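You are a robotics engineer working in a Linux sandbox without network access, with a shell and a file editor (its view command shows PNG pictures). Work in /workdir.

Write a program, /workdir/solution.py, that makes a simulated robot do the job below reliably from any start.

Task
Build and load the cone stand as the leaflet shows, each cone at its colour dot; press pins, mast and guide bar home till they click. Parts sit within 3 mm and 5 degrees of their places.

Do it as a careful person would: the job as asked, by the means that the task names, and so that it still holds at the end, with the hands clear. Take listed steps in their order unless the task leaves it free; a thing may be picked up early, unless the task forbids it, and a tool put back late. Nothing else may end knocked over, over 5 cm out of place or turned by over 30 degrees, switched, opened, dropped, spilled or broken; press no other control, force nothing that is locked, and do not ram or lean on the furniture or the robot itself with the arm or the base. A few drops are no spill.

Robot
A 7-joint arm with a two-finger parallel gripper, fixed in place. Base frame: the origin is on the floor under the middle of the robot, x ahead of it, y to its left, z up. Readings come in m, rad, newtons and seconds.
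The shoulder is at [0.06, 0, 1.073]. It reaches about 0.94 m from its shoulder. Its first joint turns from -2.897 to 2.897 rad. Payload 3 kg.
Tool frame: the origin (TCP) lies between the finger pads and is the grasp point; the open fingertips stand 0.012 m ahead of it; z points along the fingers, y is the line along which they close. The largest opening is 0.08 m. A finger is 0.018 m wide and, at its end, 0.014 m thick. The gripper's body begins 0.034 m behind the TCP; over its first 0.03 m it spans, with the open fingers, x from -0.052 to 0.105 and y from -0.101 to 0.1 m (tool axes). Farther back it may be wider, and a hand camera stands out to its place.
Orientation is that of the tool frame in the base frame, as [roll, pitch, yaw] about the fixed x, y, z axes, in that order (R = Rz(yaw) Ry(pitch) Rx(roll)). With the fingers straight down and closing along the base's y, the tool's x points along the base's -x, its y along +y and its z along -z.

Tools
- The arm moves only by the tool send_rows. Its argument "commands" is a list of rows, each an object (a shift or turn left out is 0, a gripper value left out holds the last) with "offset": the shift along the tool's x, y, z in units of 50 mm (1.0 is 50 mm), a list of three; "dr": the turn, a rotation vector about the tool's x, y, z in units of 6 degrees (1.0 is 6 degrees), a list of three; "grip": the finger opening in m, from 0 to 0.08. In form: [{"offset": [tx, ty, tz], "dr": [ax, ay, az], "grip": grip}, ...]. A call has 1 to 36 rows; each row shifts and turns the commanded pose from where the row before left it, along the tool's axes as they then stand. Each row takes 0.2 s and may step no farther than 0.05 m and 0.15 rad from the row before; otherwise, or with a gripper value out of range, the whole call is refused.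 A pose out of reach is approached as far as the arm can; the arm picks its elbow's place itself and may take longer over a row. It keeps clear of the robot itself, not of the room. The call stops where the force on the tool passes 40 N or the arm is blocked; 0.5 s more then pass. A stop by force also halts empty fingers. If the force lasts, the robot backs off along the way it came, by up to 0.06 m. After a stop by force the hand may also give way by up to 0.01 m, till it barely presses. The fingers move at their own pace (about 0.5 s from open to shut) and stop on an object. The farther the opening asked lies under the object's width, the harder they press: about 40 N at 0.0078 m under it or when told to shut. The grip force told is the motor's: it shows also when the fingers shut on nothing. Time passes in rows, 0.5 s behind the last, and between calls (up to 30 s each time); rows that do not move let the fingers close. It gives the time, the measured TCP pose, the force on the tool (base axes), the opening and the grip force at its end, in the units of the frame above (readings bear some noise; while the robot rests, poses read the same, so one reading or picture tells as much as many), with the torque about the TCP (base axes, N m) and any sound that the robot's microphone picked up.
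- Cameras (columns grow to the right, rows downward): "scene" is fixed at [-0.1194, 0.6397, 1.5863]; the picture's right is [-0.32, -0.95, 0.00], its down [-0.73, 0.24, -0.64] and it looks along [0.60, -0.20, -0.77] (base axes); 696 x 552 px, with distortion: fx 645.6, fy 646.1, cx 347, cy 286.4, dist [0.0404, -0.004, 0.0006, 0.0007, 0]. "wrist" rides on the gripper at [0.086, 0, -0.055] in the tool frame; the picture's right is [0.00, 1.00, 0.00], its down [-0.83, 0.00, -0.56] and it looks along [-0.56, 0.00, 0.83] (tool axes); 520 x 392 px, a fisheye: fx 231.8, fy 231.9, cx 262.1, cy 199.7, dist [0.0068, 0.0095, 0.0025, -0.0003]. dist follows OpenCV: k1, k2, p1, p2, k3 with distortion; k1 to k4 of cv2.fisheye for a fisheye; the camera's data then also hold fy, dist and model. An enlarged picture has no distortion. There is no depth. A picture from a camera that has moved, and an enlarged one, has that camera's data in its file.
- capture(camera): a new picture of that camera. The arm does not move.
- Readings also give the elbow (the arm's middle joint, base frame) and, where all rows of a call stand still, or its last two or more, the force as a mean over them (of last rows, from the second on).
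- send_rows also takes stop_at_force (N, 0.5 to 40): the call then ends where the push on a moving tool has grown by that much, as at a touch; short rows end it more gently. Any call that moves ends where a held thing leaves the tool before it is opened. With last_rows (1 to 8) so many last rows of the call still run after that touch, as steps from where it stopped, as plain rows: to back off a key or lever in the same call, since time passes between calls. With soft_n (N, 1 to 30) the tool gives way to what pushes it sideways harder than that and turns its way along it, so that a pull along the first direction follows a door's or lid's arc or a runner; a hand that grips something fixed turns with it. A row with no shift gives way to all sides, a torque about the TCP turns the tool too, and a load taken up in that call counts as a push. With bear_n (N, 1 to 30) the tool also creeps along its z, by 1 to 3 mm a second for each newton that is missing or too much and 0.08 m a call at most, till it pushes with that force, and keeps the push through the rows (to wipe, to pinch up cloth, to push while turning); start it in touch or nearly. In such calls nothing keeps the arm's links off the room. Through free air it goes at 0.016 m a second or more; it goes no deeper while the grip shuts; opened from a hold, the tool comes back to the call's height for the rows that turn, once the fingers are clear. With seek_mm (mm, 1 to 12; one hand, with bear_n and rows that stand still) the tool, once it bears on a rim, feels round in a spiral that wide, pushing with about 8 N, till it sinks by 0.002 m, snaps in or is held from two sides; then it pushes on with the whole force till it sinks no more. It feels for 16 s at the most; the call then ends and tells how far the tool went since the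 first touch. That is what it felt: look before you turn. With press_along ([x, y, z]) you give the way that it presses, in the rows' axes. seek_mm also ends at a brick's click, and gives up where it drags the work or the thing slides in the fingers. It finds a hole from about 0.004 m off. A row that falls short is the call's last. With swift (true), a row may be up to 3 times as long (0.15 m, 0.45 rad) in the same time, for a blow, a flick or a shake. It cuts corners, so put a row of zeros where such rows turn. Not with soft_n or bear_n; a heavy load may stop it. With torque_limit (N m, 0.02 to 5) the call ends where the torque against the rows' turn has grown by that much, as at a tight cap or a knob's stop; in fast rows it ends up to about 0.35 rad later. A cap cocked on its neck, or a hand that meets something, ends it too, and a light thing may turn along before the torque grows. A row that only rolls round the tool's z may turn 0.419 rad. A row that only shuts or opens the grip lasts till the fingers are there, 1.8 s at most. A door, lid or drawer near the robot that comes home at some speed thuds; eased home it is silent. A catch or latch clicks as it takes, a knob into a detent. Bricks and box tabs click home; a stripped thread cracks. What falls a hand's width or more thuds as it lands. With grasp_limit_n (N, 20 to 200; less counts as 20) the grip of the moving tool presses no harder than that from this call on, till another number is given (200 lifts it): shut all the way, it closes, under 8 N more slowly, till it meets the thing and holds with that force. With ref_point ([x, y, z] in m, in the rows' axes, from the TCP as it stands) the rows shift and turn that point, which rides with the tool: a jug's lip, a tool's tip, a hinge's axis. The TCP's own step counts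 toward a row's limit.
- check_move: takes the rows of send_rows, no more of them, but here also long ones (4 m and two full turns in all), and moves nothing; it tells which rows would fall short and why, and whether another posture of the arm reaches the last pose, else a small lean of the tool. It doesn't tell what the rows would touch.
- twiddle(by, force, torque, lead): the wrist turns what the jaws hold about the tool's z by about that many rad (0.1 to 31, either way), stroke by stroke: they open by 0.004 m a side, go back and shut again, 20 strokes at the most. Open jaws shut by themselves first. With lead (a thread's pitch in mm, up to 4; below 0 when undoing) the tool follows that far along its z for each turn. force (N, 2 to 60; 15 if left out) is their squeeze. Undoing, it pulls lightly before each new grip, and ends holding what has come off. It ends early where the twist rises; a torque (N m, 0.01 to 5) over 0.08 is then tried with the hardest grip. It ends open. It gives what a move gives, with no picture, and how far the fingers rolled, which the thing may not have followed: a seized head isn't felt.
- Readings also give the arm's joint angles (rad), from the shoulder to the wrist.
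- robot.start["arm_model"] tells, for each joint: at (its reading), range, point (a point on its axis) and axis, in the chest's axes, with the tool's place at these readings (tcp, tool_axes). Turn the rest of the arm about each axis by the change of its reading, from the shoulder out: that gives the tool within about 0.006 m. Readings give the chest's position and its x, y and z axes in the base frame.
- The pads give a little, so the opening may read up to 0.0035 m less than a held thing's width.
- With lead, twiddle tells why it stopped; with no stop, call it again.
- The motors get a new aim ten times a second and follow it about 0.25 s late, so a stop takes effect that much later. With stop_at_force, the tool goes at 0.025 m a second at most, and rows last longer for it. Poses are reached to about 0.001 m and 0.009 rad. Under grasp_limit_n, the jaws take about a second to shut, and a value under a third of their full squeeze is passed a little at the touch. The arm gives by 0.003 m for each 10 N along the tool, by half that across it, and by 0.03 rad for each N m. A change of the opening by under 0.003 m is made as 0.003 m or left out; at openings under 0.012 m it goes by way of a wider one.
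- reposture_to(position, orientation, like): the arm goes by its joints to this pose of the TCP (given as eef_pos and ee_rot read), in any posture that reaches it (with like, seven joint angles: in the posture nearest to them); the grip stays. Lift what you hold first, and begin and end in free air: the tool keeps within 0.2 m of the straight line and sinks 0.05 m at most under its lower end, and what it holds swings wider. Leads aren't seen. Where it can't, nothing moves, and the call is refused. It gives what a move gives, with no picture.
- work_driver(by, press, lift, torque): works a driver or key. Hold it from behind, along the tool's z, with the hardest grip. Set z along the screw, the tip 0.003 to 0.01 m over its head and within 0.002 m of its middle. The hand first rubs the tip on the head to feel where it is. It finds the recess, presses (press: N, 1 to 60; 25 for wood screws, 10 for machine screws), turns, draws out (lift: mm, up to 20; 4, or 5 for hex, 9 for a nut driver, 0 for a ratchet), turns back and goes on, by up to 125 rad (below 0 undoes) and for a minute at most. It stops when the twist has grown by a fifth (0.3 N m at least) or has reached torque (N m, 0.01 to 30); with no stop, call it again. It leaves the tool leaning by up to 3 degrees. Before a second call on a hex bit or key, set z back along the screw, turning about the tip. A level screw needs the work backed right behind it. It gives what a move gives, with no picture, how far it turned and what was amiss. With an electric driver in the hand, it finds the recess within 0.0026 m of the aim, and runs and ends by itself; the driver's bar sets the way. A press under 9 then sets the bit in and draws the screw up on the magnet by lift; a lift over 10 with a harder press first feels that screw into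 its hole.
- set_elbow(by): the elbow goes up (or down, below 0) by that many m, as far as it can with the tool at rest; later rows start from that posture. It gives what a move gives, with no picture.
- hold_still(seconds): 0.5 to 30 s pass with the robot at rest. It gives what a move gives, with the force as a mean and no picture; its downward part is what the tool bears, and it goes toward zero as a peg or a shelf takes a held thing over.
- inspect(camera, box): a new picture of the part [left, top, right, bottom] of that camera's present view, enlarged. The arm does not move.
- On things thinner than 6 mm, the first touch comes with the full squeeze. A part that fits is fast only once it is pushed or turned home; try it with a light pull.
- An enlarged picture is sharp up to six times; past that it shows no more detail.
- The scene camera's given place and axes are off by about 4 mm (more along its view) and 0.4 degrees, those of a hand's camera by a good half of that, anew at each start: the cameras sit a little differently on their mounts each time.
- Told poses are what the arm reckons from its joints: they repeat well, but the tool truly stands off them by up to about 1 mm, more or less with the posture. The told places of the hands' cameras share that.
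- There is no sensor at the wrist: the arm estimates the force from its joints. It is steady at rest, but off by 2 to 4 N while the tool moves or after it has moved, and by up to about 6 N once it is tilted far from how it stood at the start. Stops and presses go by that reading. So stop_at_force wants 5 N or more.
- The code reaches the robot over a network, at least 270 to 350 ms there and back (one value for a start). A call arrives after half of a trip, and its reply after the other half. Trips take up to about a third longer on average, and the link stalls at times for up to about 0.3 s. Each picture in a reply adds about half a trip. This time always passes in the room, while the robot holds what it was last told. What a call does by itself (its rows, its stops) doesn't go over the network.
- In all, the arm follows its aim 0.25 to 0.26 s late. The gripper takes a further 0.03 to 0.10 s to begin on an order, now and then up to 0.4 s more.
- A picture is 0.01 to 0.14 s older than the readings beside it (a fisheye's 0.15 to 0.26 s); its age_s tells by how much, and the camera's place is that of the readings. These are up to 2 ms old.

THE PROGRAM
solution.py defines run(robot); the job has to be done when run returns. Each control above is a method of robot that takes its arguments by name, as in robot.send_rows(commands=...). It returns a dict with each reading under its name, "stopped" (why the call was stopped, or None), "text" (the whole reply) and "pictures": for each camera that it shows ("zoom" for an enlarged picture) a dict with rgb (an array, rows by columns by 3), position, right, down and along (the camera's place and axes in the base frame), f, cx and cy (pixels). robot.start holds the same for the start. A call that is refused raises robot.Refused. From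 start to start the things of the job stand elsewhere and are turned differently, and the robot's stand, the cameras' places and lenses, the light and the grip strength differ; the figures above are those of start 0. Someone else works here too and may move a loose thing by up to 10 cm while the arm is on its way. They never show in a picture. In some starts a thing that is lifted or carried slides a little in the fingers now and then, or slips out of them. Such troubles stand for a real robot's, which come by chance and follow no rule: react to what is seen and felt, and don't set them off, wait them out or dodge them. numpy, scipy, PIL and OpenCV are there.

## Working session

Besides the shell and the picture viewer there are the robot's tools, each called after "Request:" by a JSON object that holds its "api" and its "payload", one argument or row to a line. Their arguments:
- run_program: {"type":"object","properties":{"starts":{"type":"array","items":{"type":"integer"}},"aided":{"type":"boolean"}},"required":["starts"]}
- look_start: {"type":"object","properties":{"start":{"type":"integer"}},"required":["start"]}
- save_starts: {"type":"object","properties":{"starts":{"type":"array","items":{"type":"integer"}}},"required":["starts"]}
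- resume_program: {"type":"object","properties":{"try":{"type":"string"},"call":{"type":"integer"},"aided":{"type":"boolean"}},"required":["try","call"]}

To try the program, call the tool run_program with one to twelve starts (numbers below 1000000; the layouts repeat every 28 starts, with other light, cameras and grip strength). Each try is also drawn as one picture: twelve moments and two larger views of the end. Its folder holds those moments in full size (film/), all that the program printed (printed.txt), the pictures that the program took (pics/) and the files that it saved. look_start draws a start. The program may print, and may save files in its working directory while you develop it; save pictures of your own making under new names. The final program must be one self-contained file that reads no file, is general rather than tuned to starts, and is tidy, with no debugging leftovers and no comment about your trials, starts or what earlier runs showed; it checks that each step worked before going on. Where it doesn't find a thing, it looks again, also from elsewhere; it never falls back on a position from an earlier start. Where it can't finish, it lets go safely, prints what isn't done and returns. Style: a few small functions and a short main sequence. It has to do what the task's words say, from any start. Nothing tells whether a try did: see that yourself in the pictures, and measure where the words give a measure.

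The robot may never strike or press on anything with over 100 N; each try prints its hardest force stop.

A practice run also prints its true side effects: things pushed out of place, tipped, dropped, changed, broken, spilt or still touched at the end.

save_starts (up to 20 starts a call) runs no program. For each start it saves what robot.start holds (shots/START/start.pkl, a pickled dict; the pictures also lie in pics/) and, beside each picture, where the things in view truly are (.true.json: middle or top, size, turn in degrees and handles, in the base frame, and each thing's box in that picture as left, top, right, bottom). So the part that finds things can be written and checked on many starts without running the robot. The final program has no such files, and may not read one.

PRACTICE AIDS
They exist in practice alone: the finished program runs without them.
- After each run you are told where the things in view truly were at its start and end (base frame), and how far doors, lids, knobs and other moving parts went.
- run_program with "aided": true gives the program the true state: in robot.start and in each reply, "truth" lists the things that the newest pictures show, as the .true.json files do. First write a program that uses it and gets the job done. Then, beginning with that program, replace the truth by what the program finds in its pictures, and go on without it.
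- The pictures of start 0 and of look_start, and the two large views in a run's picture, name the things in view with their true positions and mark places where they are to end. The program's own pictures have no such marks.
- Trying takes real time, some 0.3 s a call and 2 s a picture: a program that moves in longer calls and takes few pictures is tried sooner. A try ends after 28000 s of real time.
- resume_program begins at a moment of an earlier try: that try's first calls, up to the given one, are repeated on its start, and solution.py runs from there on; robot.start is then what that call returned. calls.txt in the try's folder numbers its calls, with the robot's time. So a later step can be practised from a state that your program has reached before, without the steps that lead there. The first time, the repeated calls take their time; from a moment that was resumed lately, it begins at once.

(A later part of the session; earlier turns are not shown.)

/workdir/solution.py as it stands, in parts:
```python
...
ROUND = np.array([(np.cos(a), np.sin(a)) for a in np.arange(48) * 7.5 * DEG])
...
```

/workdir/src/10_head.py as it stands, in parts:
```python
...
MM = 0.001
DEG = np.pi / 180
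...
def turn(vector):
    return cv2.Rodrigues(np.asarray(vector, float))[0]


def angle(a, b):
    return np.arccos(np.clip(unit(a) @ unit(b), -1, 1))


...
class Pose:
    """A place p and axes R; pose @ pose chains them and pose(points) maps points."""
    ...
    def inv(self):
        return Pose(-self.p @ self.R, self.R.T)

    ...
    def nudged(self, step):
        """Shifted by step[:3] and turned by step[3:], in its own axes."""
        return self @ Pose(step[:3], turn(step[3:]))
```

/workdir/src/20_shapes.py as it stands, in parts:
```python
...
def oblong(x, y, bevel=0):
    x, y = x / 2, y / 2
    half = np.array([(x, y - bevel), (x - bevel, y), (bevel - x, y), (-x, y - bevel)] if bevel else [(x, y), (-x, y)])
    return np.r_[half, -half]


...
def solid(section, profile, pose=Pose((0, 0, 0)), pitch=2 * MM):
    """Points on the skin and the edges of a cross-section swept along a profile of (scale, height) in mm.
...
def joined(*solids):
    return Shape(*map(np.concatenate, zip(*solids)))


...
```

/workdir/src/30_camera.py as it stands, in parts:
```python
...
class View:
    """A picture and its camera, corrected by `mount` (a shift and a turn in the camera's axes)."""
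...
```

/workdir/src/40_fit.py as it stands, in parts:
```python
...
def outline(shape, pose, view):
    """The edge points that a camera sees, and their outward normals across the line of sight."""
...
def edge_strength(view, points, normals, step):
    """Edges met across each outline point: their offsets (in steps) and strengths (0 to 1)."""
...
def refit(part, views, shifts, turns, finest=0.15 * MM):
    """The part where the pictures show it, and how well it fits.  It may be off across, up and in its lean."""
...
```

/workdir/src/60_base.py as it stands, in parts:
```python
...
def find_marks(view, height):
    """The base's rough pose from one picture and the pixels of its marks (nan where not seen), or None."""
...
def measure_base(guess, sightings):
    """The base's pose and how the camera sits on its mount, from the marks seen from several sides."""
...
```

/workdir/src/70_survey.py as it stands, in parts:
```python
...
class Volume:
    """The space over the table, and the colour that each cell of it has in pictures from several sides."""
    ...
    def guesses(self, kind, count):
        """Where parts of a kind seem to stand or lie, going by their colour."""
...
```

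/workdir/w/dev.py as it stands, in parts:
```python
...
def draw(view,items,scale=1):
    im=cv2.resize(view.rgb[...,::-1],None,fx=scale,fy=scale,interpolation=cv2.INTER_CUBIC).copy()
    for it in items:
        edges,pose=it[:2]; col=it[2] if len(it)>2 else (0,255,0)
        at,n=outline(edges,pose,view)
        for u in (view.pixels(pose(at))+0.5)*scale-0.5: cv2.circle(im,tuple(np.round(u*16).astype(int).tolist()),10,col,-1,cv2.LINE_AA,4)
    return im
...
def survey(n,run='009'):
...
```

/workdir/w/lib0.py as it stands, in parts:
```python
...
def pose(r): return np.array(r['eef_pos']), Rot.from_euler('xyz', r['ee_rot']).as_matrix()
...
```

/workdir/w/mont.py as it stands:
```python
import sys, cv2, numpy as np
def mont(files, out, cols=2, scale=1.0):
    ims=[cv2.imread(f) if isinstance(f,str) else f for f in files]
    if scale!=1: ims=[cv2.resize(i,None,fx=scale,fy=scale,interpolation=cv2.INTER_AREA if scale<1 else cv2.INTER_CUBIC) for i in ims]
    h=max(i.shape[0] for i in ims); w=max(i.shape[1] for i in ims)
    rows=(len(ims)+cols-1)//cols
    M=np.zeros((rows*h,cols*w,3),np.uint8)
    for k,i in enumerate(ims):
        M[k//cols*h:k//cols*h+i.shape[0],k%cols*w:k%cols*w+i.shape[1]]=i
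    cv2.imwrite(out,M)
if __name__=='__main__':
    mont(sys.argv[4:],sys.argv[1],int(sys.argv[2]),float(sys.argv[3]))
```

View /workdir/start0/pics/000_scene.png

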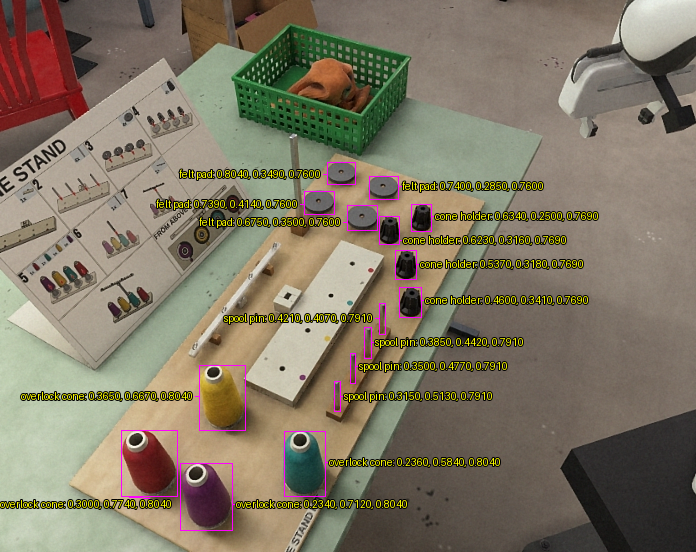

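```bash
cd /workdir; ls; ls runs runs/009_start28 w; python3 w/t12.py
```

```text
build.sh
pics
runs
shots
solution.py
src
start0
w
runs:
002_start0
003_start0
004_start0
005_start0
006_start0
007_start1
007_start12
008_start0
009_start28
009_start29
009_start30
009_start31
009_start33
009_start36
009_start37
009_start40
009_start41

runs/009_start28:
calls.txt
film
film.png
log.pkl
pics
printed.txt
solution.py

w:
a.png
b.png
ba.py
ba2.py
dev.py
e1.py
e2.py
e3.py
e4.py
lib0.py
meas.py
meas2.py
mont.py
mount0.npy
t1.py
t10.py
t11.py
t12.py
t2.py
t3.py
t4.py
t5.py
t6.py
t7.py
t8.py
t9.py
28  |pin 0.27/3/0 0.23/2/1 0.23/3/1 0.22/3/1 |mas 0.30/109/1 |fel 0.36/3/1 0.35/3/1 0.34/2/1 0.33/3/1 |hol 0.63/198/87 0.52/3/0 0.52/3/0 0.50/2/1 0.47/2/0 |pur 0.44/2/1 |yel 0.31/3/1 |tea 0.48/2/0 |red 0.40/3/1 |gui 0.28/191/19 0.26/227/18 8.1
29  |pin 0.29/1/1 0.28/1/0 0.27/1/0 0.25/1/1 |mas 0.30/109/0 |fel 0.39/2/1 0.35/2/1 0.35/2/1 0.30/2/1 |hol 0.54/1/1 0.52/1/1 0.51/2/0 0.51/1/0 |pur 0.48/1/0 |yel 0.35/1/0 |tea 0.44/1/0 |red 0.35/2/1 |gui 0.34/241/2 0.32/233/3 7.2
30  |pin 0.26/3/0 0.25/3/0 0.23/2/0 0.22/3/0 |mas 0.27/113/0 |fel 0.36/3/1 0.35/3/1 0.34/3/1 0.32/3/1 |hol 0.55/2/0 0.52/3/0 0.47/3/1 0.43/2/18 |pur 0.46/4/0 |yel 0.36/3/1 |tea 0.51/3/0 |red 0.42/2/0 |gui 0.27/231/39 0.26/241/17 9.6
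31  |pin 0.27/2/1 0.25/3/1 0.25/3/0 0.23/2/0 |mas 0.26/110/0 |fel 0.34/3/0 0.33/2/1 0.32/3/1 |hol 0.51/2/0 0.51/2/0 0.47/2/21 0.44/2/0 |pur 0.44/2/0 |yel 0.33/3/1 |tea 0.46/2/0 |red 0.37/3/1 |gui 0.32/229/36 0.21/51/158 7.5
33  |pin 0.29/2/1 0.28/2/0 0.28/2/1 0.27/2/0 |mas 0.30/86/1 |fel 0.37/2/1 0.35/2/1 0.35/2/1 0.33/2/1 |hol 0.61/148/88 0.51/2/1 0.50/2/1 0.49/2/0 0.33/2/1 |pur 0.56/2/0 |yel 0.43/1/1 |tea 0.47/2/0 |red 0.37/1/0 |gui 0.29/202/10 0.24/53/153 11.3
36  |pin 0.30/2/0 0.29/2/0 0.28/2/0 0.26/1/0 |mas 0.33/109/1 |fel 0.38/3/1 0.38/2/1 0.38/2/1 0.37/2/1 |hol 0.62/195/87 0.51/2/1 0.51/1/0 0.49/2/1 0.42/2/99 |pur 0.41/2/0 |yel 0.40/2/1 |tea 0.52/1/0 |red 0.47/2/0 |gui 0.35/201/11 0.28/55/157 7.5
37  |pin 0.27/2/1 0.27/1/1 0.25/1/0 0.25/0/1 |mas 0.33/117/1 |fel 0.35/1/1 0.34/3/1 0.33/2/1 0.29/1/1 |hol 0.50/1/0 0.50/2/1 0.50/1/1 0.43/1/99 |pur 0.54/1/0 |yel 0.28/1/0 |tea 0.49/1/0 |red 0.37/2/0 |gui 0.35/242/17 0.23/57/174 9.8
40  |pin 0.23/1/1 0.21/2/1 0.20/1/1 0.20/1/1 |mas 0.24/111/0 |fel 0.29/1/2 0.28/2/1 0.27/2/1 0.22/1/1 |hol 0.46/2/0 0.46/1/1 0.46/1/1 0.43/2/1 |pur 0.40/1/0 |yel 0.34/1/0 |tea 0.45/1/0 |red 0.34/2/0 |gui 0.26/242/39 0.25/57/159 7.1
41  |pin 0.23/2/1 0.22/2/1 0.22/2/1 0.21/2/1 |mas 0.25/110/0 |fel 0.29/3/1 0.28/3/1 0.28/3/1 |hol 0.48/2/0 0.45/2/0 0.42/2/1 0.36/3/20 |pur 0.33/1/1 |yel 0.31/3/1 |tea 0.37/1/0 |red 0.30/4/2 |gui 0.32/201/6 0.31/234/6 6.6
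```

```bash
cd /workdir; sed -i 's/view.pixels(pose(at))/view.pixels(at)/' w/dev.py; cat > w/t13.py <<'EOF'
exec(open('w/dev.py').read())
ims=[]
for n in (28,31,41,36):
    V,base,mount,err,S=survey(n); vs=[V[f'fish{i}'] for i in range(6)]
    vol=Volume(base,vs)
    for kind in (PAD,HOLDER,BAR):
        for g in vol.guesses(kind,6):
            p,q=refit(g,vs,(4,3),(5,6),0.4*MM)
            print(n,kind.name,np.round(base.inv(g.pose.p)*1e3),round(angle(g.pose.axis,Z)/DEG),'->',np.round(base.inv(p.pose.p)*1e3),round(angle(p.pose.axis,Z)/DEG),round(q,2),[len(outline(kind.shape,p.pose,v)[0]) for v in vs])
    if n==28:
        for i in (1,2,5): ims.append(vs[i].rgb[...,::-1])
mont(ims,'w/a.png',3,1.2)
EOF
python3 w/t13.py
```

```text
28 felt pad [235.  40. -22.] 0 -> [236.  39. -16.] 1 0.34 [200, 214, 210, 202, 144, 214]
28 felt pad [235. 130. -22.] 0 -> [236. 129. -17.] 1 0.35 [0, 216, 214, 211, 188, 156]
28 felt pad [330.  40. -22.] 0 -> [328.  39. -16.] 1 0.36 [217, 215, 213, 196, 81, 12]
28 felt pad [325. 130. -22.] 0 -> [328. 129. -16.] 1 0.33 [0, 218, 215, 208, 0, 65]
28 felt pad [-385. -240.  -22.] 0 -> [-383. -240.  -25.] 6 0.05 [62, 0, 0, 170, 0, 22]
28 holder [160. -85. -32.] 0 -> [161. -81. -23.] 1 0.5 [214, 216, 220, 218, 221, 216]
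28 holder [  90. -120.  -32.] 0 -> [  90. -120.  -22.] 0 0.52 [216, 218, 225, 219, 219, 216]
28 holder [225. -20. -32.] 0 -> [223. -22. -23.] 0 0.47 [215, 216, 217, 219, 233, 205]
28 holder [280. -60. -32.] 0 -> [278. -61. -23.] 0 0.52 [214, 214, 218, 223, 224, 78]
28 holder [-410. -190.    0.] 0 -> [-409. -202.    0.] 14 0.13 [156, 0, 0, 82, 0, 0]
28 holder [545. 225.  -0.] 0 -> [543. 227.   2.] 2 0.05 [0, 215, 212, 214, 0, 0]
28 holder [177. -70.  -6.] 90 -> [179. -76.  -4.] 102 0.16 [216, 214, 211, 238, 239, 214]
28 holder [ 107. -110.   -6.] 90 -> [ 101. -110.   -2.] 101 0.16 [215, 212, 161, 240, 241, 214]
28 holder [294. -58.  -6.] 90 -> [292. -54.  -4.] 94 0.2 [218, 217, 215, 237, 235, 70]
28 holder [242. -10. -16.] 90 -> [238. -14. -16.] 87 0.16 [223, 218, 214, 238, 235, 216]
28 holder [588. 270.  16.] 90 -> [585. 274.  19.] 89 0.06 [0, 224, 226, 221, 0, 0]
28 holder [597. 314.  -6.] 90 -> [599. 316.  -3.] 92 0.05 [0, 219, 221, 221, 0, 0]
28 guide bar [-50. 135. -15.] 0 -> [-49. 144. -24.] 19 0.28 [613, 714, 726, 225, 625, 575]
28 guide bar [ -5. 135. -15.] 0 -> [ -7. 143. -23.] 18 0.26 [508, 714, 714, 366, 575, 726]
28 guide bar [ 20.  35. -32.] 0 -> [ 23.  64. -17.] 43 0.11 [342, 714, 714, 438, 726, 726]
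28 guide bar [-20.  35. -32.] 0 -> [-25.  64. -17.] 45 0.11 [474, 714, 560, 408, 726, 726]
28 guide bar [-55. -30. -22.] 0 -> [-52. -19. -10.] 54 0.19 [726, 714, 726, 726, 726, 726]
28 guide bar [ 25. -30. -22.] 0 -> [ 26. -66. -10.] 63 0.21 [726, 714, 732, 726, 595, 726]
28 guide bar [-25. 112.   8.] 90 -> [-25. 117. -12.] 53 0.25 [563, 732, 744, 274, 670, 726]
28 guide bar [ 40.  58. -14.] 90 -> [ 32.  44. -26.] 20 0.11 [587, 714, 714, 666, 726, 726]
28 guide bar [ -0.  58. -14.] 90 -> [-8. 64. 13.] 136 0.16 [436, 732, 714, 431, 613, 744]
28 guide bar [-25.  58. -14.] 90 -> [-28.  64.  12.] 134 0.16 [510, 714, 592, 429, 744, 744]
28 guide bar [ 10. -53.   8.] 90 -> [ 11. -49.  16.] 172 0.23 [744, 732, 732, 744, 744, 744]
28 guide bar [-25. -53.   8.] 90 -> [-25. -54.  19.] 164 0.21 [744, 732, 744, 744, 744, 744]
31 felt pad [235.  40. -22.] 0 -> [236.  39. -17.] 1 0.32 [218, 214, 211, 202, 144, 215]
31 felt pad [235. 130. -15.] 0 -> [236. 130. -17.] 1 0.33 [0, 215, 214, 211, 190, 128]
31 felt pad [325.  40. -22.] 0 -> [327.  39. -16.] 0 0.34 [217, 218, 213, 197, 69, 12]
31 felt pad [325. 125.   0.] 0 -> [327. 120.  -6.] 10 0.14 [39, 217, 216, 214, 0, 42]
31 felt pad [-390. -240.  -15.] 0 -> [-389. -239.  -17.] 4 0.03 [75, 14, 0, 163, 0, 1]
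31 holder [ 285. -160.  -32.] 0 -> [ 285. -152.  -25.] 21 0.47 [214, 97, 218, 224, 214, 28]
31 holder [ 155. -100.  -32.] 0 -> [154. -97. -23.] 0 0.51 [214, 216, 220, 219, 220, 215]
31 holder [260. -65. -32.] 0 -> [261. -66. -23.] 0 0.51 [215, 216, 216, 221, 224, 90]
31 holder [195. -30. -32.] 0 -> [192. -32. -23.] 0 0.44 [214, 216, 219, 219, 229, 216]
31 holder [-415. -200.   -0.] 0 -> [-413. -203.    1.] 10 0.09 [206, 24, 0, 93, 0, 0]
31 holder [545. 225.   0.] 0 -> [543. 228.   2.] 1 0.04 [0, 214, 212, 214, 0, 0]
31 holder [ 268. -165.  -15.] 90 -> [ 264. -162.  -19.] 92 0.13 [244, 200, 239, 212, 161, 93]
31 holder [172. -85.  -5.] 90 -> [172. -86.  -9.] 95 0.13 [217, 215, 212, 238, 238, 214]
31 holder [209. -28.  -5.] 90 -> [210. -27.  -8.] 86 0.14 [222, 219, 213, 240, 236, 218]
31 holder [277. -55.  -5.] 90 -> [276. -58.  -5.] 93 0.18 [220, 218, 215, 236, 235, 120]
31 holder [-390. -203.   16.] 90 -> [-392. -204.   12.] 88 0.08 [238, 44, 0, 178, 0, 0]
31 holder [583. 270.  17.] 90 -> [580. 270.  20.] 88 0.06 [0, 227, 227, 221, 0, 0]
31 guide bar [-30. 135. -15.] 0 -> [-32. 121. -16.] 36 0.32 [545, 714, 592, 291, 692, 726]
31 guide bar [ -5. 135. -15.] 0 -> [ -9. 121. -16.] 36 0.3 [490, 714, 575, 379, 726, 726]
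31 guide bar [ 15.  35. -32.] 0 -> [ 13.  64. -17.] 44 0.14 [334, 714, 695, 405, 726, 726]
31 guide bar [-20. -35. -22.] 0 -> [-26. -66. -12.] 69 0.2 [744, 732, 744, 726, 726, 726]
31 guide bar [ 25. -30. -22.] 0 -> [ 27. -23. -12.] 43 0.19 [726, 726, 714, 726, 726, 726]
31 guide bar [ 55. -35. -22.] 0 -> [ 51. -55. -24.] 20 0.12 [726, 726, 714, 726, 726, 726]
31 guide bar [-25. 112.   8.] 90 -> [-31. 113.  -7.] 72 0.29 [561, 732, 744, 296, 568, 726]
31 guide bar [ 45.  58. -14.] 90 -> [ 42.  42. -27.] 13 0.13 [541, 726, 714, 644, 726, 726]
31 guide bar [ -0.  58. -14.] 90 -> [-8. 65. 11.] 133 0.19 [389, 714, 714, 380, 744, 744]
31 guide bar [-25.  58. -14.] 90 -> [-28.  65.  12.] 133 0.18 [470, 714, 714, 379, 744, 744]
31 guide bar [ 10. -53.   8.] 90 -> [ 12. -55.  18.] 158 0.21 [744, 732, 732, 744, 744, 744]
31 guide bar [-130.   58.  -14.] 90 -> [-136.   53.  -16.] 52 0.05 [726, 714, 726, 607, 726, 714]
41 felt pad [235.  40. -22.] 0 -> [236.  39. -17.] 1 0.28 [216, 214, 210, 202, 144, 214]
41 felt pad [235. 130. -15.] 0 -> [236. 129. -17.] 1 0.29 [0, 215, 213, 211, 190, 166]
41 felt pad [330.  40. -22.] 0 -> [328.  39. -16.] 1 0.28 [217, 214, 212, 196, 147, 58]
41 felt pad [325. 125.   0.] 0 -> [328. 119.  -5.] 11 0.13 [21, 216, 216, 212, 36, 72]
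41 felt pad [-380. -240.  -22.] 0 -> [-382. -243.  -19.] 4 0.06 [24, 0, 0, 100, 0, 0]
41 holder [205. -70. -32.] 0 -> [207. -68. -22.] 0 0.45 [215, 216, 219, 219, 223, 215]
41 holder [405.  70. -32.] 0 -> [399.  69. -26.] 20 0.36 [212, 214, 212, 215, 0, 0]
41 holder [ 90. -95. -32.] 0 -> [ 92. -93. -23.] 0 0.48 [215, 218, 220, 216, 219, 216]
41 holder [270. -60. -32.] 0 -> [270. -61. -23.] 1 0.42 [214, 216, 216, 221, 224, 99]
41 holder [-400. -190.   -0.] 0 -> [-401. -189.    0.] 3 0.02 [185, 21, 0, 96, 0, 0]
41 holder [555. 230.   0.] 0 -> [554. 230.   4.] 9 0.04 [0, 212, 212, 214, 0, 0]
41 holder [383.  55.  -5.] 90 -> [385.  57.  -4.] 86 0.16 [248, 246, 243, 238, 0, 0]
41 holder [222. -60. -15.] 90 -> [224. -63. -21.] 79 0.16 [224, 219, 214, 235, 236, 217]
41 holder [107. -85.  -5.] 90 -> [103. -82.   0.] 107 0.2 [214, 215, 240, 239, 244, 210]
41 holder [253. -70.  -5.] 90 -> [255. -68.  -5.] 95 0.16 [249, 244, 241, 162, 163, 145]
41 holder [-360. -195.   16.] 90 -> [-361. -201.   20.] 91 0.06 [187, 30, 0, 154, 0, 0]
41 holder [585. 268.  17.] 90 -> [585. 267.  14.] 91 0.03 [0, 225, 225, 218, 0, 0]
41 guide bar [-45. 135. -15.] 0 -> [-50. 129. -14.] 6 0.32 [616, 714, 726, 169, 563, 726]
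41 guide bar [ -5. 135. -15.] 0 -> [-10. 129. -14.] 6 0.31 [516, 714, 714, 271, 665, 726]
41 guide bar [ 15.  35. -32.] 0 -> [ 10.  64. -17.] 45 0.11 [433, 714, 560, 442, 595, 726]
41 guide bar [-320. -140.  -32.] 0 -> [-323. -143.  -33.] 9 0.09 [714, 726, 63, 726, 144, 455]
41 guide bar [ 25. -30. -22.] 0 -> [ 20. -20. -15.] 46 0.19 [726, 714, 714, 726, 726, 726]
41 guide bar [-350. -140.  -32.] 0 -> [-348. -131.  -41.] 23 0.13 [714, 708, 49, 726, 90, 374]
41 guide bar [-50. 112.   8.] 90 -> [-53. 110.   5.] 84 0.31 [647, 599, 744, 166, 581, 744]
41 guide bar [ 45.  58. -14.] 90 -> [ 39.  44. -26.] 19 0.11 [647, 714, 714, 677, 726, 726]
41 guide bar [ -0.  58. -14.] 90 -> [-8. 65. 11.] 133 0.16 [492, 714, 714, 457, 744, 744]
41 guide bar [-30.  58. -14.] 90 -> [-29.  65.  12.] 133 0.15 [555, 714, 726, 454, 744, 744]
41 guide bar [-325. -117.  -24.] 90 -> [-329. -128.  -30.] 79 0.15 [714, 718, 49, 726, 137, 469]
41 guide bar [-355. -117.  -24.] 90 -> [-359. -126.  -25.] 94 0.14 [575, 635, 12, 726, 101, 341]
36 felt pad [235.  40. -22.] 0 -> [236.  39. -16.] 1 0.38 [216, 214, 211, 203, 144, 207]
36 felt pad [235. 130. -22.] 0 -> [236. 129. -16.] 1 0.38 [0, 214, 213, 211, 188, 165]
36 felt pad [330.  40. -22.] 0 -> [328.  39. -16.] 1 0.37 [217, 215, 213, 196, 96, 0]
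36 felt pad [325. 130. -22.] 0 -> [328. 129. -16.] 1 0.38 [56, 218, 215, 208, 0, 13]
36 felt pad [-390. -240.  -22.] 0 -> [-392. -245.  -19.] 4 0.06 [9, 0, 0, 81, 0, 0]
36 holder [200. -45. -32.] 0 -> [203. -44. -23.] 1 0.49 [214, 216, 217, 219, 226, 191]
36 holder [275. -75. -32.] 0 -> [276. -73. -23.] 0 0.51 [214, 215, 217, 224, 223, 27]
36 holder [ 90. -95. -32.] 0 -> [ 88. -96. -23.] 1 0.51 [215, 218, 222, 217, 218, 216]
36 holder [ 425. -115.  -32.] 0 -> [ 425. -112.  -29.] 5 0.18 [214, 0, 216, 231, 35, 0]
36 holder [-410. -190.    0.] 0 -> [-406. -201.   -0.] 12 0.12 [161, 0, 0, 83, 0, 0]
36 holder [110. 245. -22.] 0 -> [111. 242. -25.] 5 0.12 [0, 121, 213, 100, 216, 215]
36 holder [ 410. -112.  -15.] 90 -> [ 412. -111.  -14.] 99 0.42 [252, 0, 244, 237, 70, 0]
36 holder [217. -35. -15.] 90 -> [220. -38. -20.] 82 0.15 [222, 219, 215, 161, 239, 219]
36 holder [258. -85.  -5.] 90 -> [255. -82.  -3.] 83 0.19 [245, 240, 239, 212, 212, 19]
36 holder [107. -85.  -5.] 90 -> [103. -89.  -3.] 100 0.15 [215, 212, 164, 239, 240, 212]
36 holder [-375. -195.   16.] 90 -> [-374. -200.   18.] 91 0.08 [188, 33, 0, 155, 0, 0]
36 holder [575. 272.  16.] 90 -> [580. 275.  18.] 88 0.06 [0, 222, 224, 220, 0, 0]
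36 guide bar [-30. 135. -15.] 0 -> [-30. 140. -23.] 11 0.35 [505, 714, 726, 266, 639, 726]
36 guide bar [ 10.  35. -32.] 0 -> [ 11.  64. -16.] 46 0.13 [344, 714, 714, 342, 726, 726]
36 guide bar [-355. -140.  -32.] 0 -> [-348. -135.  -35.] 13 0.15 [714, 713, 30, 726, 0, 425]
36 guide bar [ 25. -30. -22.] 0 -> [ 27. -64. -14.] 73 0.25 [744, 732, 732, 744, 726, 726]
36 guide bar [-315. -140.  -32.] 0 -> [-310. -133.  -43.] 17 0.17 [714, 726, 135, 726, 82, 422]
36 guide bar [-10. -35. -22.] 0 -> [-11. -64. -14.] 73 0.25 [744, 732, 732, 744, 726, 726]
36 guide bar [-50. 112.   8.] 90 -> [-51. 115. -10.] 65 0.31 [573, 732, 744, 210, 581, 726]
36 guide bar [ -0. 112.   8.] 90 -> [ -8. 115. -10.] 65 0.29 [466, 732, 732, 325, 691, 726]
36 guide bar [ 45.  58. -14.] 90 -> [ 38.  52. -25.] 34 0.11 [462, 726, 714, 467, 726, 726]
36 guide bar [ -5.  58. -14.] 90 -> [-9. 65. 12.] 133 0.18 [368, 714, 714, 346, 744, 744]
36 guide bar [ 10. -53.   8.] 90 -> [ 11. -55.  15.] 157 0.28 [744, 732, 732, 744, 744, 744]
36 guide bar [ 60. -53.   8.] 90 -> [ 56. -57.  17.] 154 0.23 [744, 732, 732, 744, 613, 744]
```

View /workdir/w/a.png

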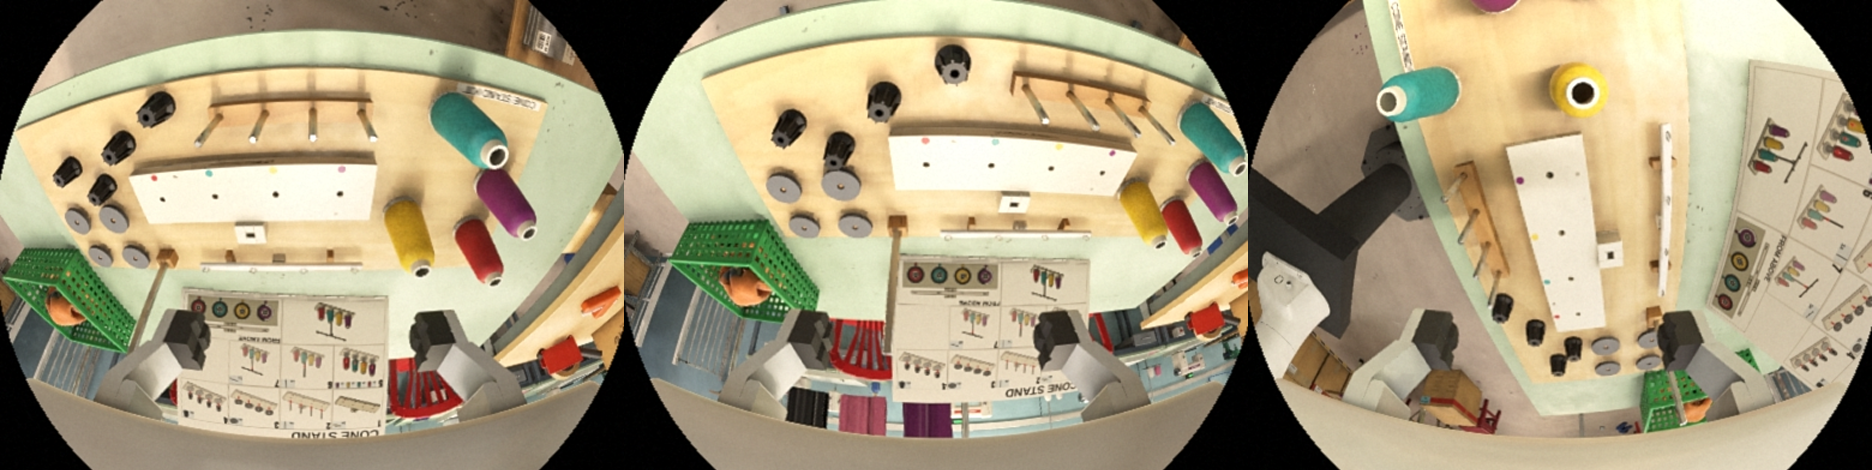

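```bash
cd /workdir; cat > w/t14.py <<'EOF'
exec(open('w/dev.py').read())
for r in ('006_start0','007_start1','007_start12','008_start0'):
    L=pickle.load(open(f'runs/{r}/log.pkl','rb'))
    print(r,[ (l[0]) for l in L])
EOF
python3 w/t14.py; cat w/meas2.py | head -50
```

```text
006_start0 ['base', 'socket', 'bar', 'base', 'socket', 'bar', 'base', 'socket', 'bar', 'base', 'socket', 'bar', 'base', 'socket', 'bar', 'base', 'socket', 'bar', 'base', 'socket', 'bar', 'base', 'socket', 'bar', 'mast', 'masttop', 'mastfoot', 'mast', 'masttop', 'mastfoot', 'mast', 'masttop', 'mastfoot', 'holder', 'holder', 'holder', 'pad', 'pad', 'pad', 'pin', 'pin', 'pin', 'cone', 'cone', 'cone']
007_start1 ['bar', 'barmid', 'bar', 'barmid', 'bar', 'barmid', 'bar', 'barmid']
007_start12 ['bar', 'barmid', 'bar', 'barmid', 'bar', 'barmid', 'bar', 'barmid', 'hand', 'hand', 'hand', 'hand', 'hand', 'hand', 'hand']
008_start0 ['pin', 'pin2', 'pin3', 'pin4', 'pad', 'pad2', 'pad3', 'holder', 'holder2', 'holder3', 'cone', 'cone2', 'cone3', 'mast', 'mast1', 'mast2', 'mast4']
exec(open('/workdir/w/dev.py').read())
def score(e,pose,views,step):
    s=[]
    for v in views:
        at,n=outline(e,pose,v)
        if len(at)==0: continue
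        o,st=edge_strength(v,pose(at),n@pose.R.T,step)
        s.append((st*np.exp(-0.5*(o/2)**2)).max(1))
    return np.concatenate(s).mean()
def tune(F,x,steps):
    x=np.array(x,float)
    for step in steps:
        b=F(x,step*MM)
        for it in range(3):
            for i in range(len(x)):
                for sg in (1,-1):
                    while True:
                        y=x.copy(); y[i]+=sg*step; c=F(y,step*MM)
                        if c>b: x,b=y,c
                        else: break
    return x,b
L=pickle.load(open('runs/006_start0/log.pkl','rb'))
S=[(v,m[1]) for t,z,r in L if t=='base' for v in [View(z)] for m in [find_marks(v,0.77)] if m]
base,mount,err=measure_base(find_marks(S[0][0],.77)[0],S); print(base.p,mount*1e3,err); np.save('w/mount0.npy',mount)
ims=[]
def octa(w,h,c): return np.array([(w/2,h/2-c),(w/2-c,h/2),(c-w/2,h/2),(-w/2,h/2-c),(-w/2,c-h/2),(c-w/2,-h/2),(w/2-c,-h/2),(w/2,c-h/2)])
def bar(a): return joined(solid(octa(a[1],a[2],a[3]),[(0,-a[0]/2),(1,-a[0]/2),(1,a[0]/2),(0,a[0]/2)],Pose((0,0,a[4]*MM),np.c_[Y,Z,X]),pitch=3*MM),solid(oblong(a[5],a[6]),[(0,0),(1,0),(1,a[7]),(0,a[7])]))
vs=[View(z,mount) for t,z,r in L if t=='bar']
P=lambda x:base@Pose((x[-3]*MM,x[-2]*MM,BOARD),turn(Z*x[-1]*.005))
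for x0 in ([256,12,10,2,21.5,20,16,16.5,-30,137,0],[256,12,8,1,21,20,16,16,-30,135,0]):
    x,b=tune(lambda x,s:score(bar(x),P(x),vs,s),x0,(.8,.4,.2,.1)); print('bar',x,b)
ims+=[draw(v,[(bar(x),P(x))],1.2) for v in vs[:3]]
sock=lambda a:joined(solid(oblong(a[0],a[1]),[(1,0),(1,a[2]),(0,a[2])]),solid(oblong(a[3],a[4]),[(2,a[2]),(1,a[2]),(1,0)]))
vs=[View(z,mount) for t,z,r in L if t=='socket']; P=lambda x:base@Pose((x[-2]*MM,x[-1]*MM,0))
x,b=tune(lambda x,s:score(sock(x),P(x),vs,s),[40,32,10,12.4,8.6,0,57.3],(.4,.2,.1,.05)); print('socket',x,b)
ims+=[draw(v,[(sock(x),P(x))],1.2) for v in vs[:1]]
V,base,mount,err,S=survey(41); vs=[V['fish3'],V['fish2'],V['reg32']]
bk=lambda a:solid(oblong(a[0],a[1]),[(0,0),(1,0),(1+a[3]/100,a[2]),(0.9,a[2])],pitch=8*MM); P=lambda x:base@Pose(((x[-2]+x[0]/2)*MM,(x[-1]+x[1]/2)*MM,TABLE))
r=max((tune(lambda x,s:score(bk(x),P(x),vs,s),[a,b,h,0,412,115],(4,2,1)) for a,b in((300,200),(200,300)) for h in (70,95)),key=lambda r:r[1]); print('basket',r); x=r[0]
ims+=[draw(v,[(bk(x),P(x),(0,0,255))],1.2) for v in vs[:1]]
V,base,mount,err,S=survey(37)
for t in ('base4','base2','base5'):
    v=V[t]; im=draw(v,[],1.2); F=FIXTURES[FIXTURES[:,2]>-0.02]
    for u in v.pixels(base(F[::2]))*1.2: cv2.circle(im,tuple(np.round(u).astype(int).tolist()),0,(255,0,0))
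    ims.append(im)
mont(ims,'w/a.png',4,0.8)
```

```bash
cd /workdir; cat > w/t14.py <<'EOF'
exec(open('w/dev.py').read())
ims=[]
L=pickle.load(open(f'runs/007_start1/log.pkl','rb'))
ims+=[z['rgb'][...,::-1] for t,z,r in L if t=='barmid'][:3]
L=pickle.load(open(f'runs/007_start12/log.pkl','rb'))
ims+=[z['rgb'][...,::-1] for t,z,r in L if t=='barmid'][1:4]
mont(ims,'w/a.png',3,1.1)
EOF
python3 w/t14.py
```

```text
(no output)
```

View /workdir/w/a.png

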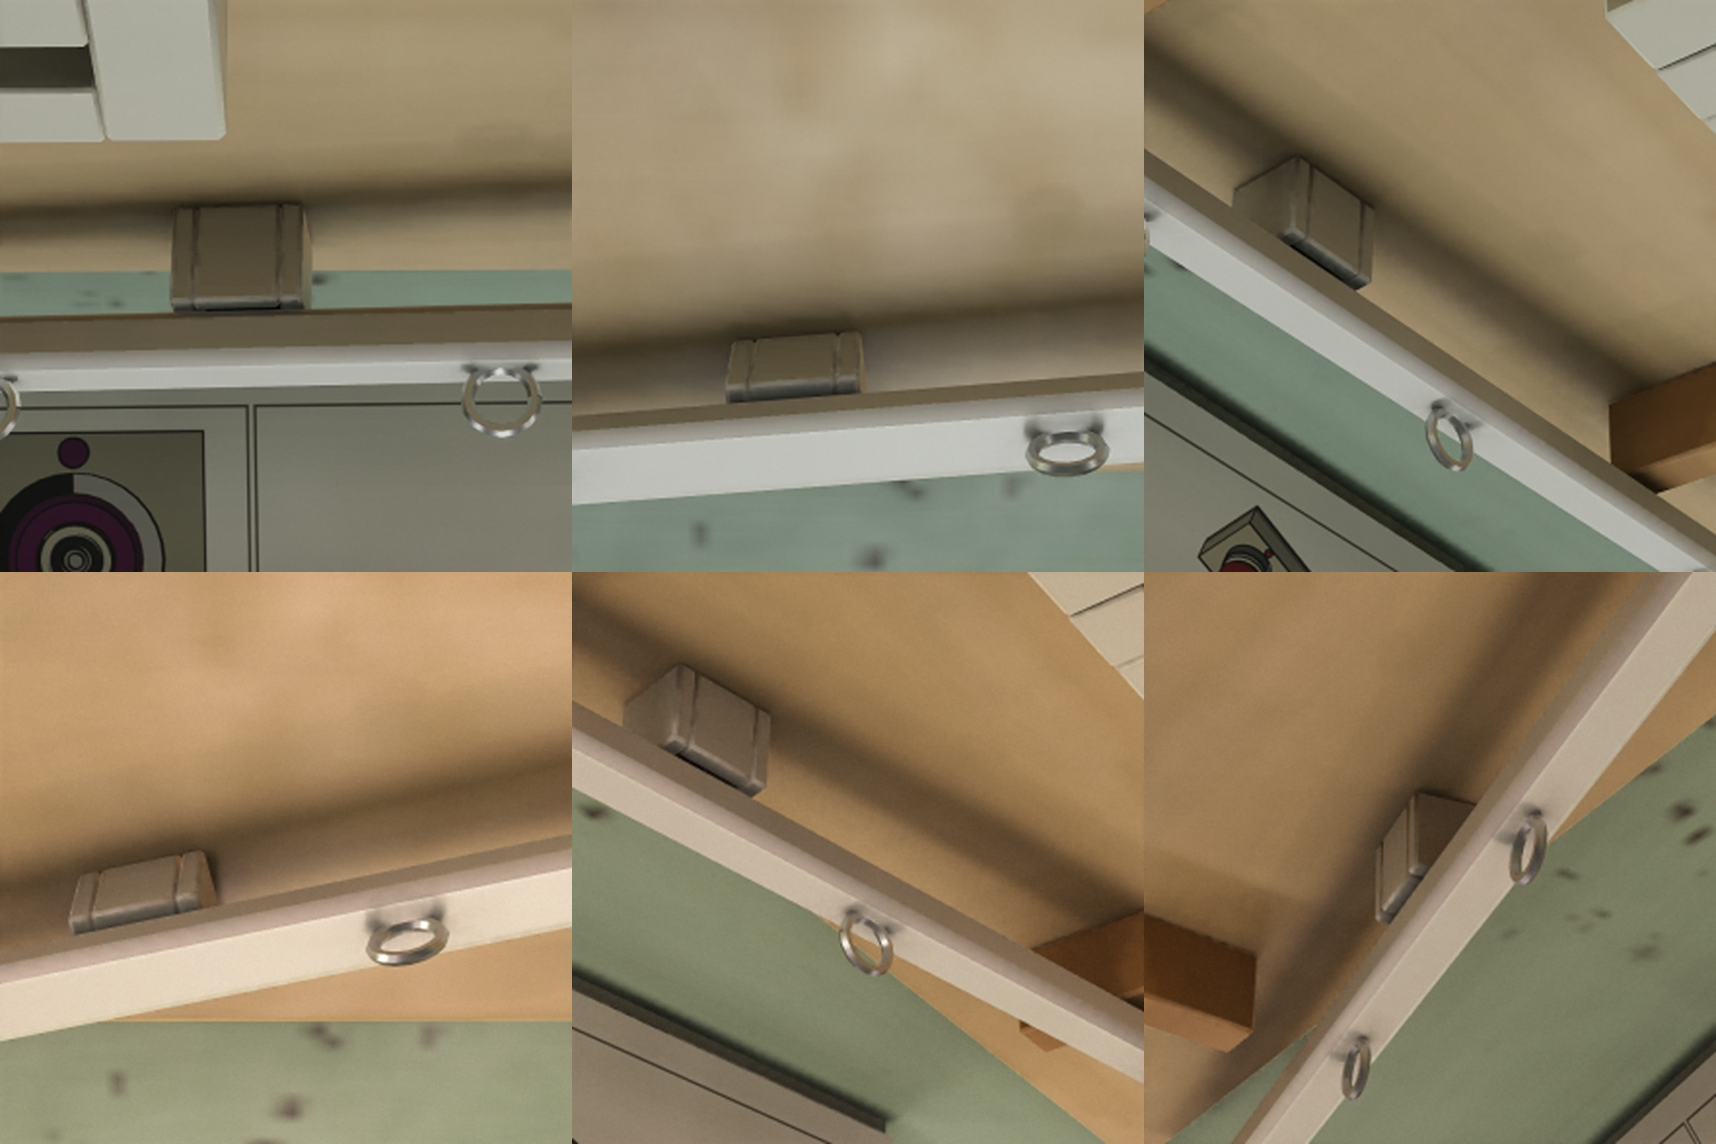

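```bash
cd /workdir; cat > w/meas3.py <<'EOF'
exec(open('/workdir/w/dev.py').read())
def score(e,pose,views,step):
    s=[]
    for v in views:
        at,n=outline(e,pose,v)
        if len(at)==0: continue
        o,st=edge_strength(v,at,n,step)
        s.append((st*np.exp(-0.5*(o/2)**2)).max(1))
    return np.concatenate(s).mean()
def tune(F,x,steps,free=None):
    x=np.array(x,float)
    for step in steps:
        b=F(x,step*MM)
        for it in range(3):
            for i in free or range(len(x)):
                for sg in (1,-1):
                    while True:
                        y=x.copy(); y[i]+=sg*step; c=F(y,step*MM)
                        if c>b: x,b=y,c
                        else: break
    return x,b
if __name__=='__main__':
  L=pickle.load(open('runs/006_start0/log.pkl','rb'))
  S=[(v,m[1]) for t,z,r in L if t=='base' for v in [View(z)] for m in [find_marks(v,0.77)] if m]
  base,mount,err=measure_base(find_marks(S[0][0],.77)[0],S); print(base.p,mount*1e3,err)
  vs=[View(z,mount) for t,z,r in L if t=='bar']
  rod=lambda a:solid(oblong(a[1],a[2]),[(0,-a[0]/2),(1,-a[0]/2),(1,a[0]/2),(0,a[0]/2)],Pose((0,0,a[3]*MM),np.c_[Y,Z,X]),pitch=3*MM)
  P=lambda x:base@Pose((x[-3]*MM,x[-2]*MM,BOARD),turn(Z*x[-1]*.005))
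  for x0 in ([256,12,8,22,-30,135,0],[258,10,8,21,-30,137,0],[258,12,6,20,-30,137,0]):
    x,b=tune(lambda x,s:score(rod(x),P(x),vs,s),x0,(.8,.4,.2,.1)); print('rod',x,b)
  x=tune(lambda x,s:score(rod(x),P(x),vs,s),[256,12,8,22,-30,135,0],(.8,.4,.2,.1))[0]
  sock=lambda a:solid(oblong(a[0],a[1]),[(0,a[3]),(1,a[3]),(1,a[2]),(0,a[2])])
  Q=lambda a:P(x).nudged([a[-2]*MM,a[-1]*MM,0,0,0,0])
  a,b=tune(lambda a,s:score(sock(a),Q(a),vs,s),[19,15,16,0,0,0],(.4,.2,.1)); print('sock',a,b)
  rings=lambda r:joined(*(solid(ROUND[::3],[(r[1],0.8),(r[1],-0.8),(r[0],-0.8),(r[0],0.8),(r[1],0.8),(r[1],-0.8)],Pose((k*r[3]*MM,0,r[2]*MM),np.c_[Z,X,Y])) for k in(-3,-1,1,3)))
  r,b=tune(lambda r,s:score(rings(r),Q(r),vs,s),[6,4.3,31,39,0,0],(.4,.2,.1)); print('rings',r,b)
  mont([draw(v,[(rod(x),P(x)),(sock(a),Q(a),(0,0,255)),(rings(r),Q(r),(255,0,0))],1.7) for v in vs[:8:2]],'w/a.png',2,1)
EOF
python3 w/meas3.py
```

```text
[0.482  0.4892 0.7717] [ 0.6748 -0.2107 -1.9372  3.7323  5.6294 -1.5517] 0.00023247265407391618
rod [257.1  12.    5.6  22.2 -29.5 134.1  -0.1] 0.26883401391118433
rod [256.7   9.    8.4  21.  -31.6 135.4   0. ] 0.21526748867748788
rod [258.5   9.    8.4  21.  -30.8 135.4   0. ] 0.21980365981031494
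sock [19.8 13.8 17.9  1.2 -0.2 -0.5] 0.10105913122562636
rings [ 4.8  4.7 31.  39.   0.3  0. ] 0.17996465654416005
```

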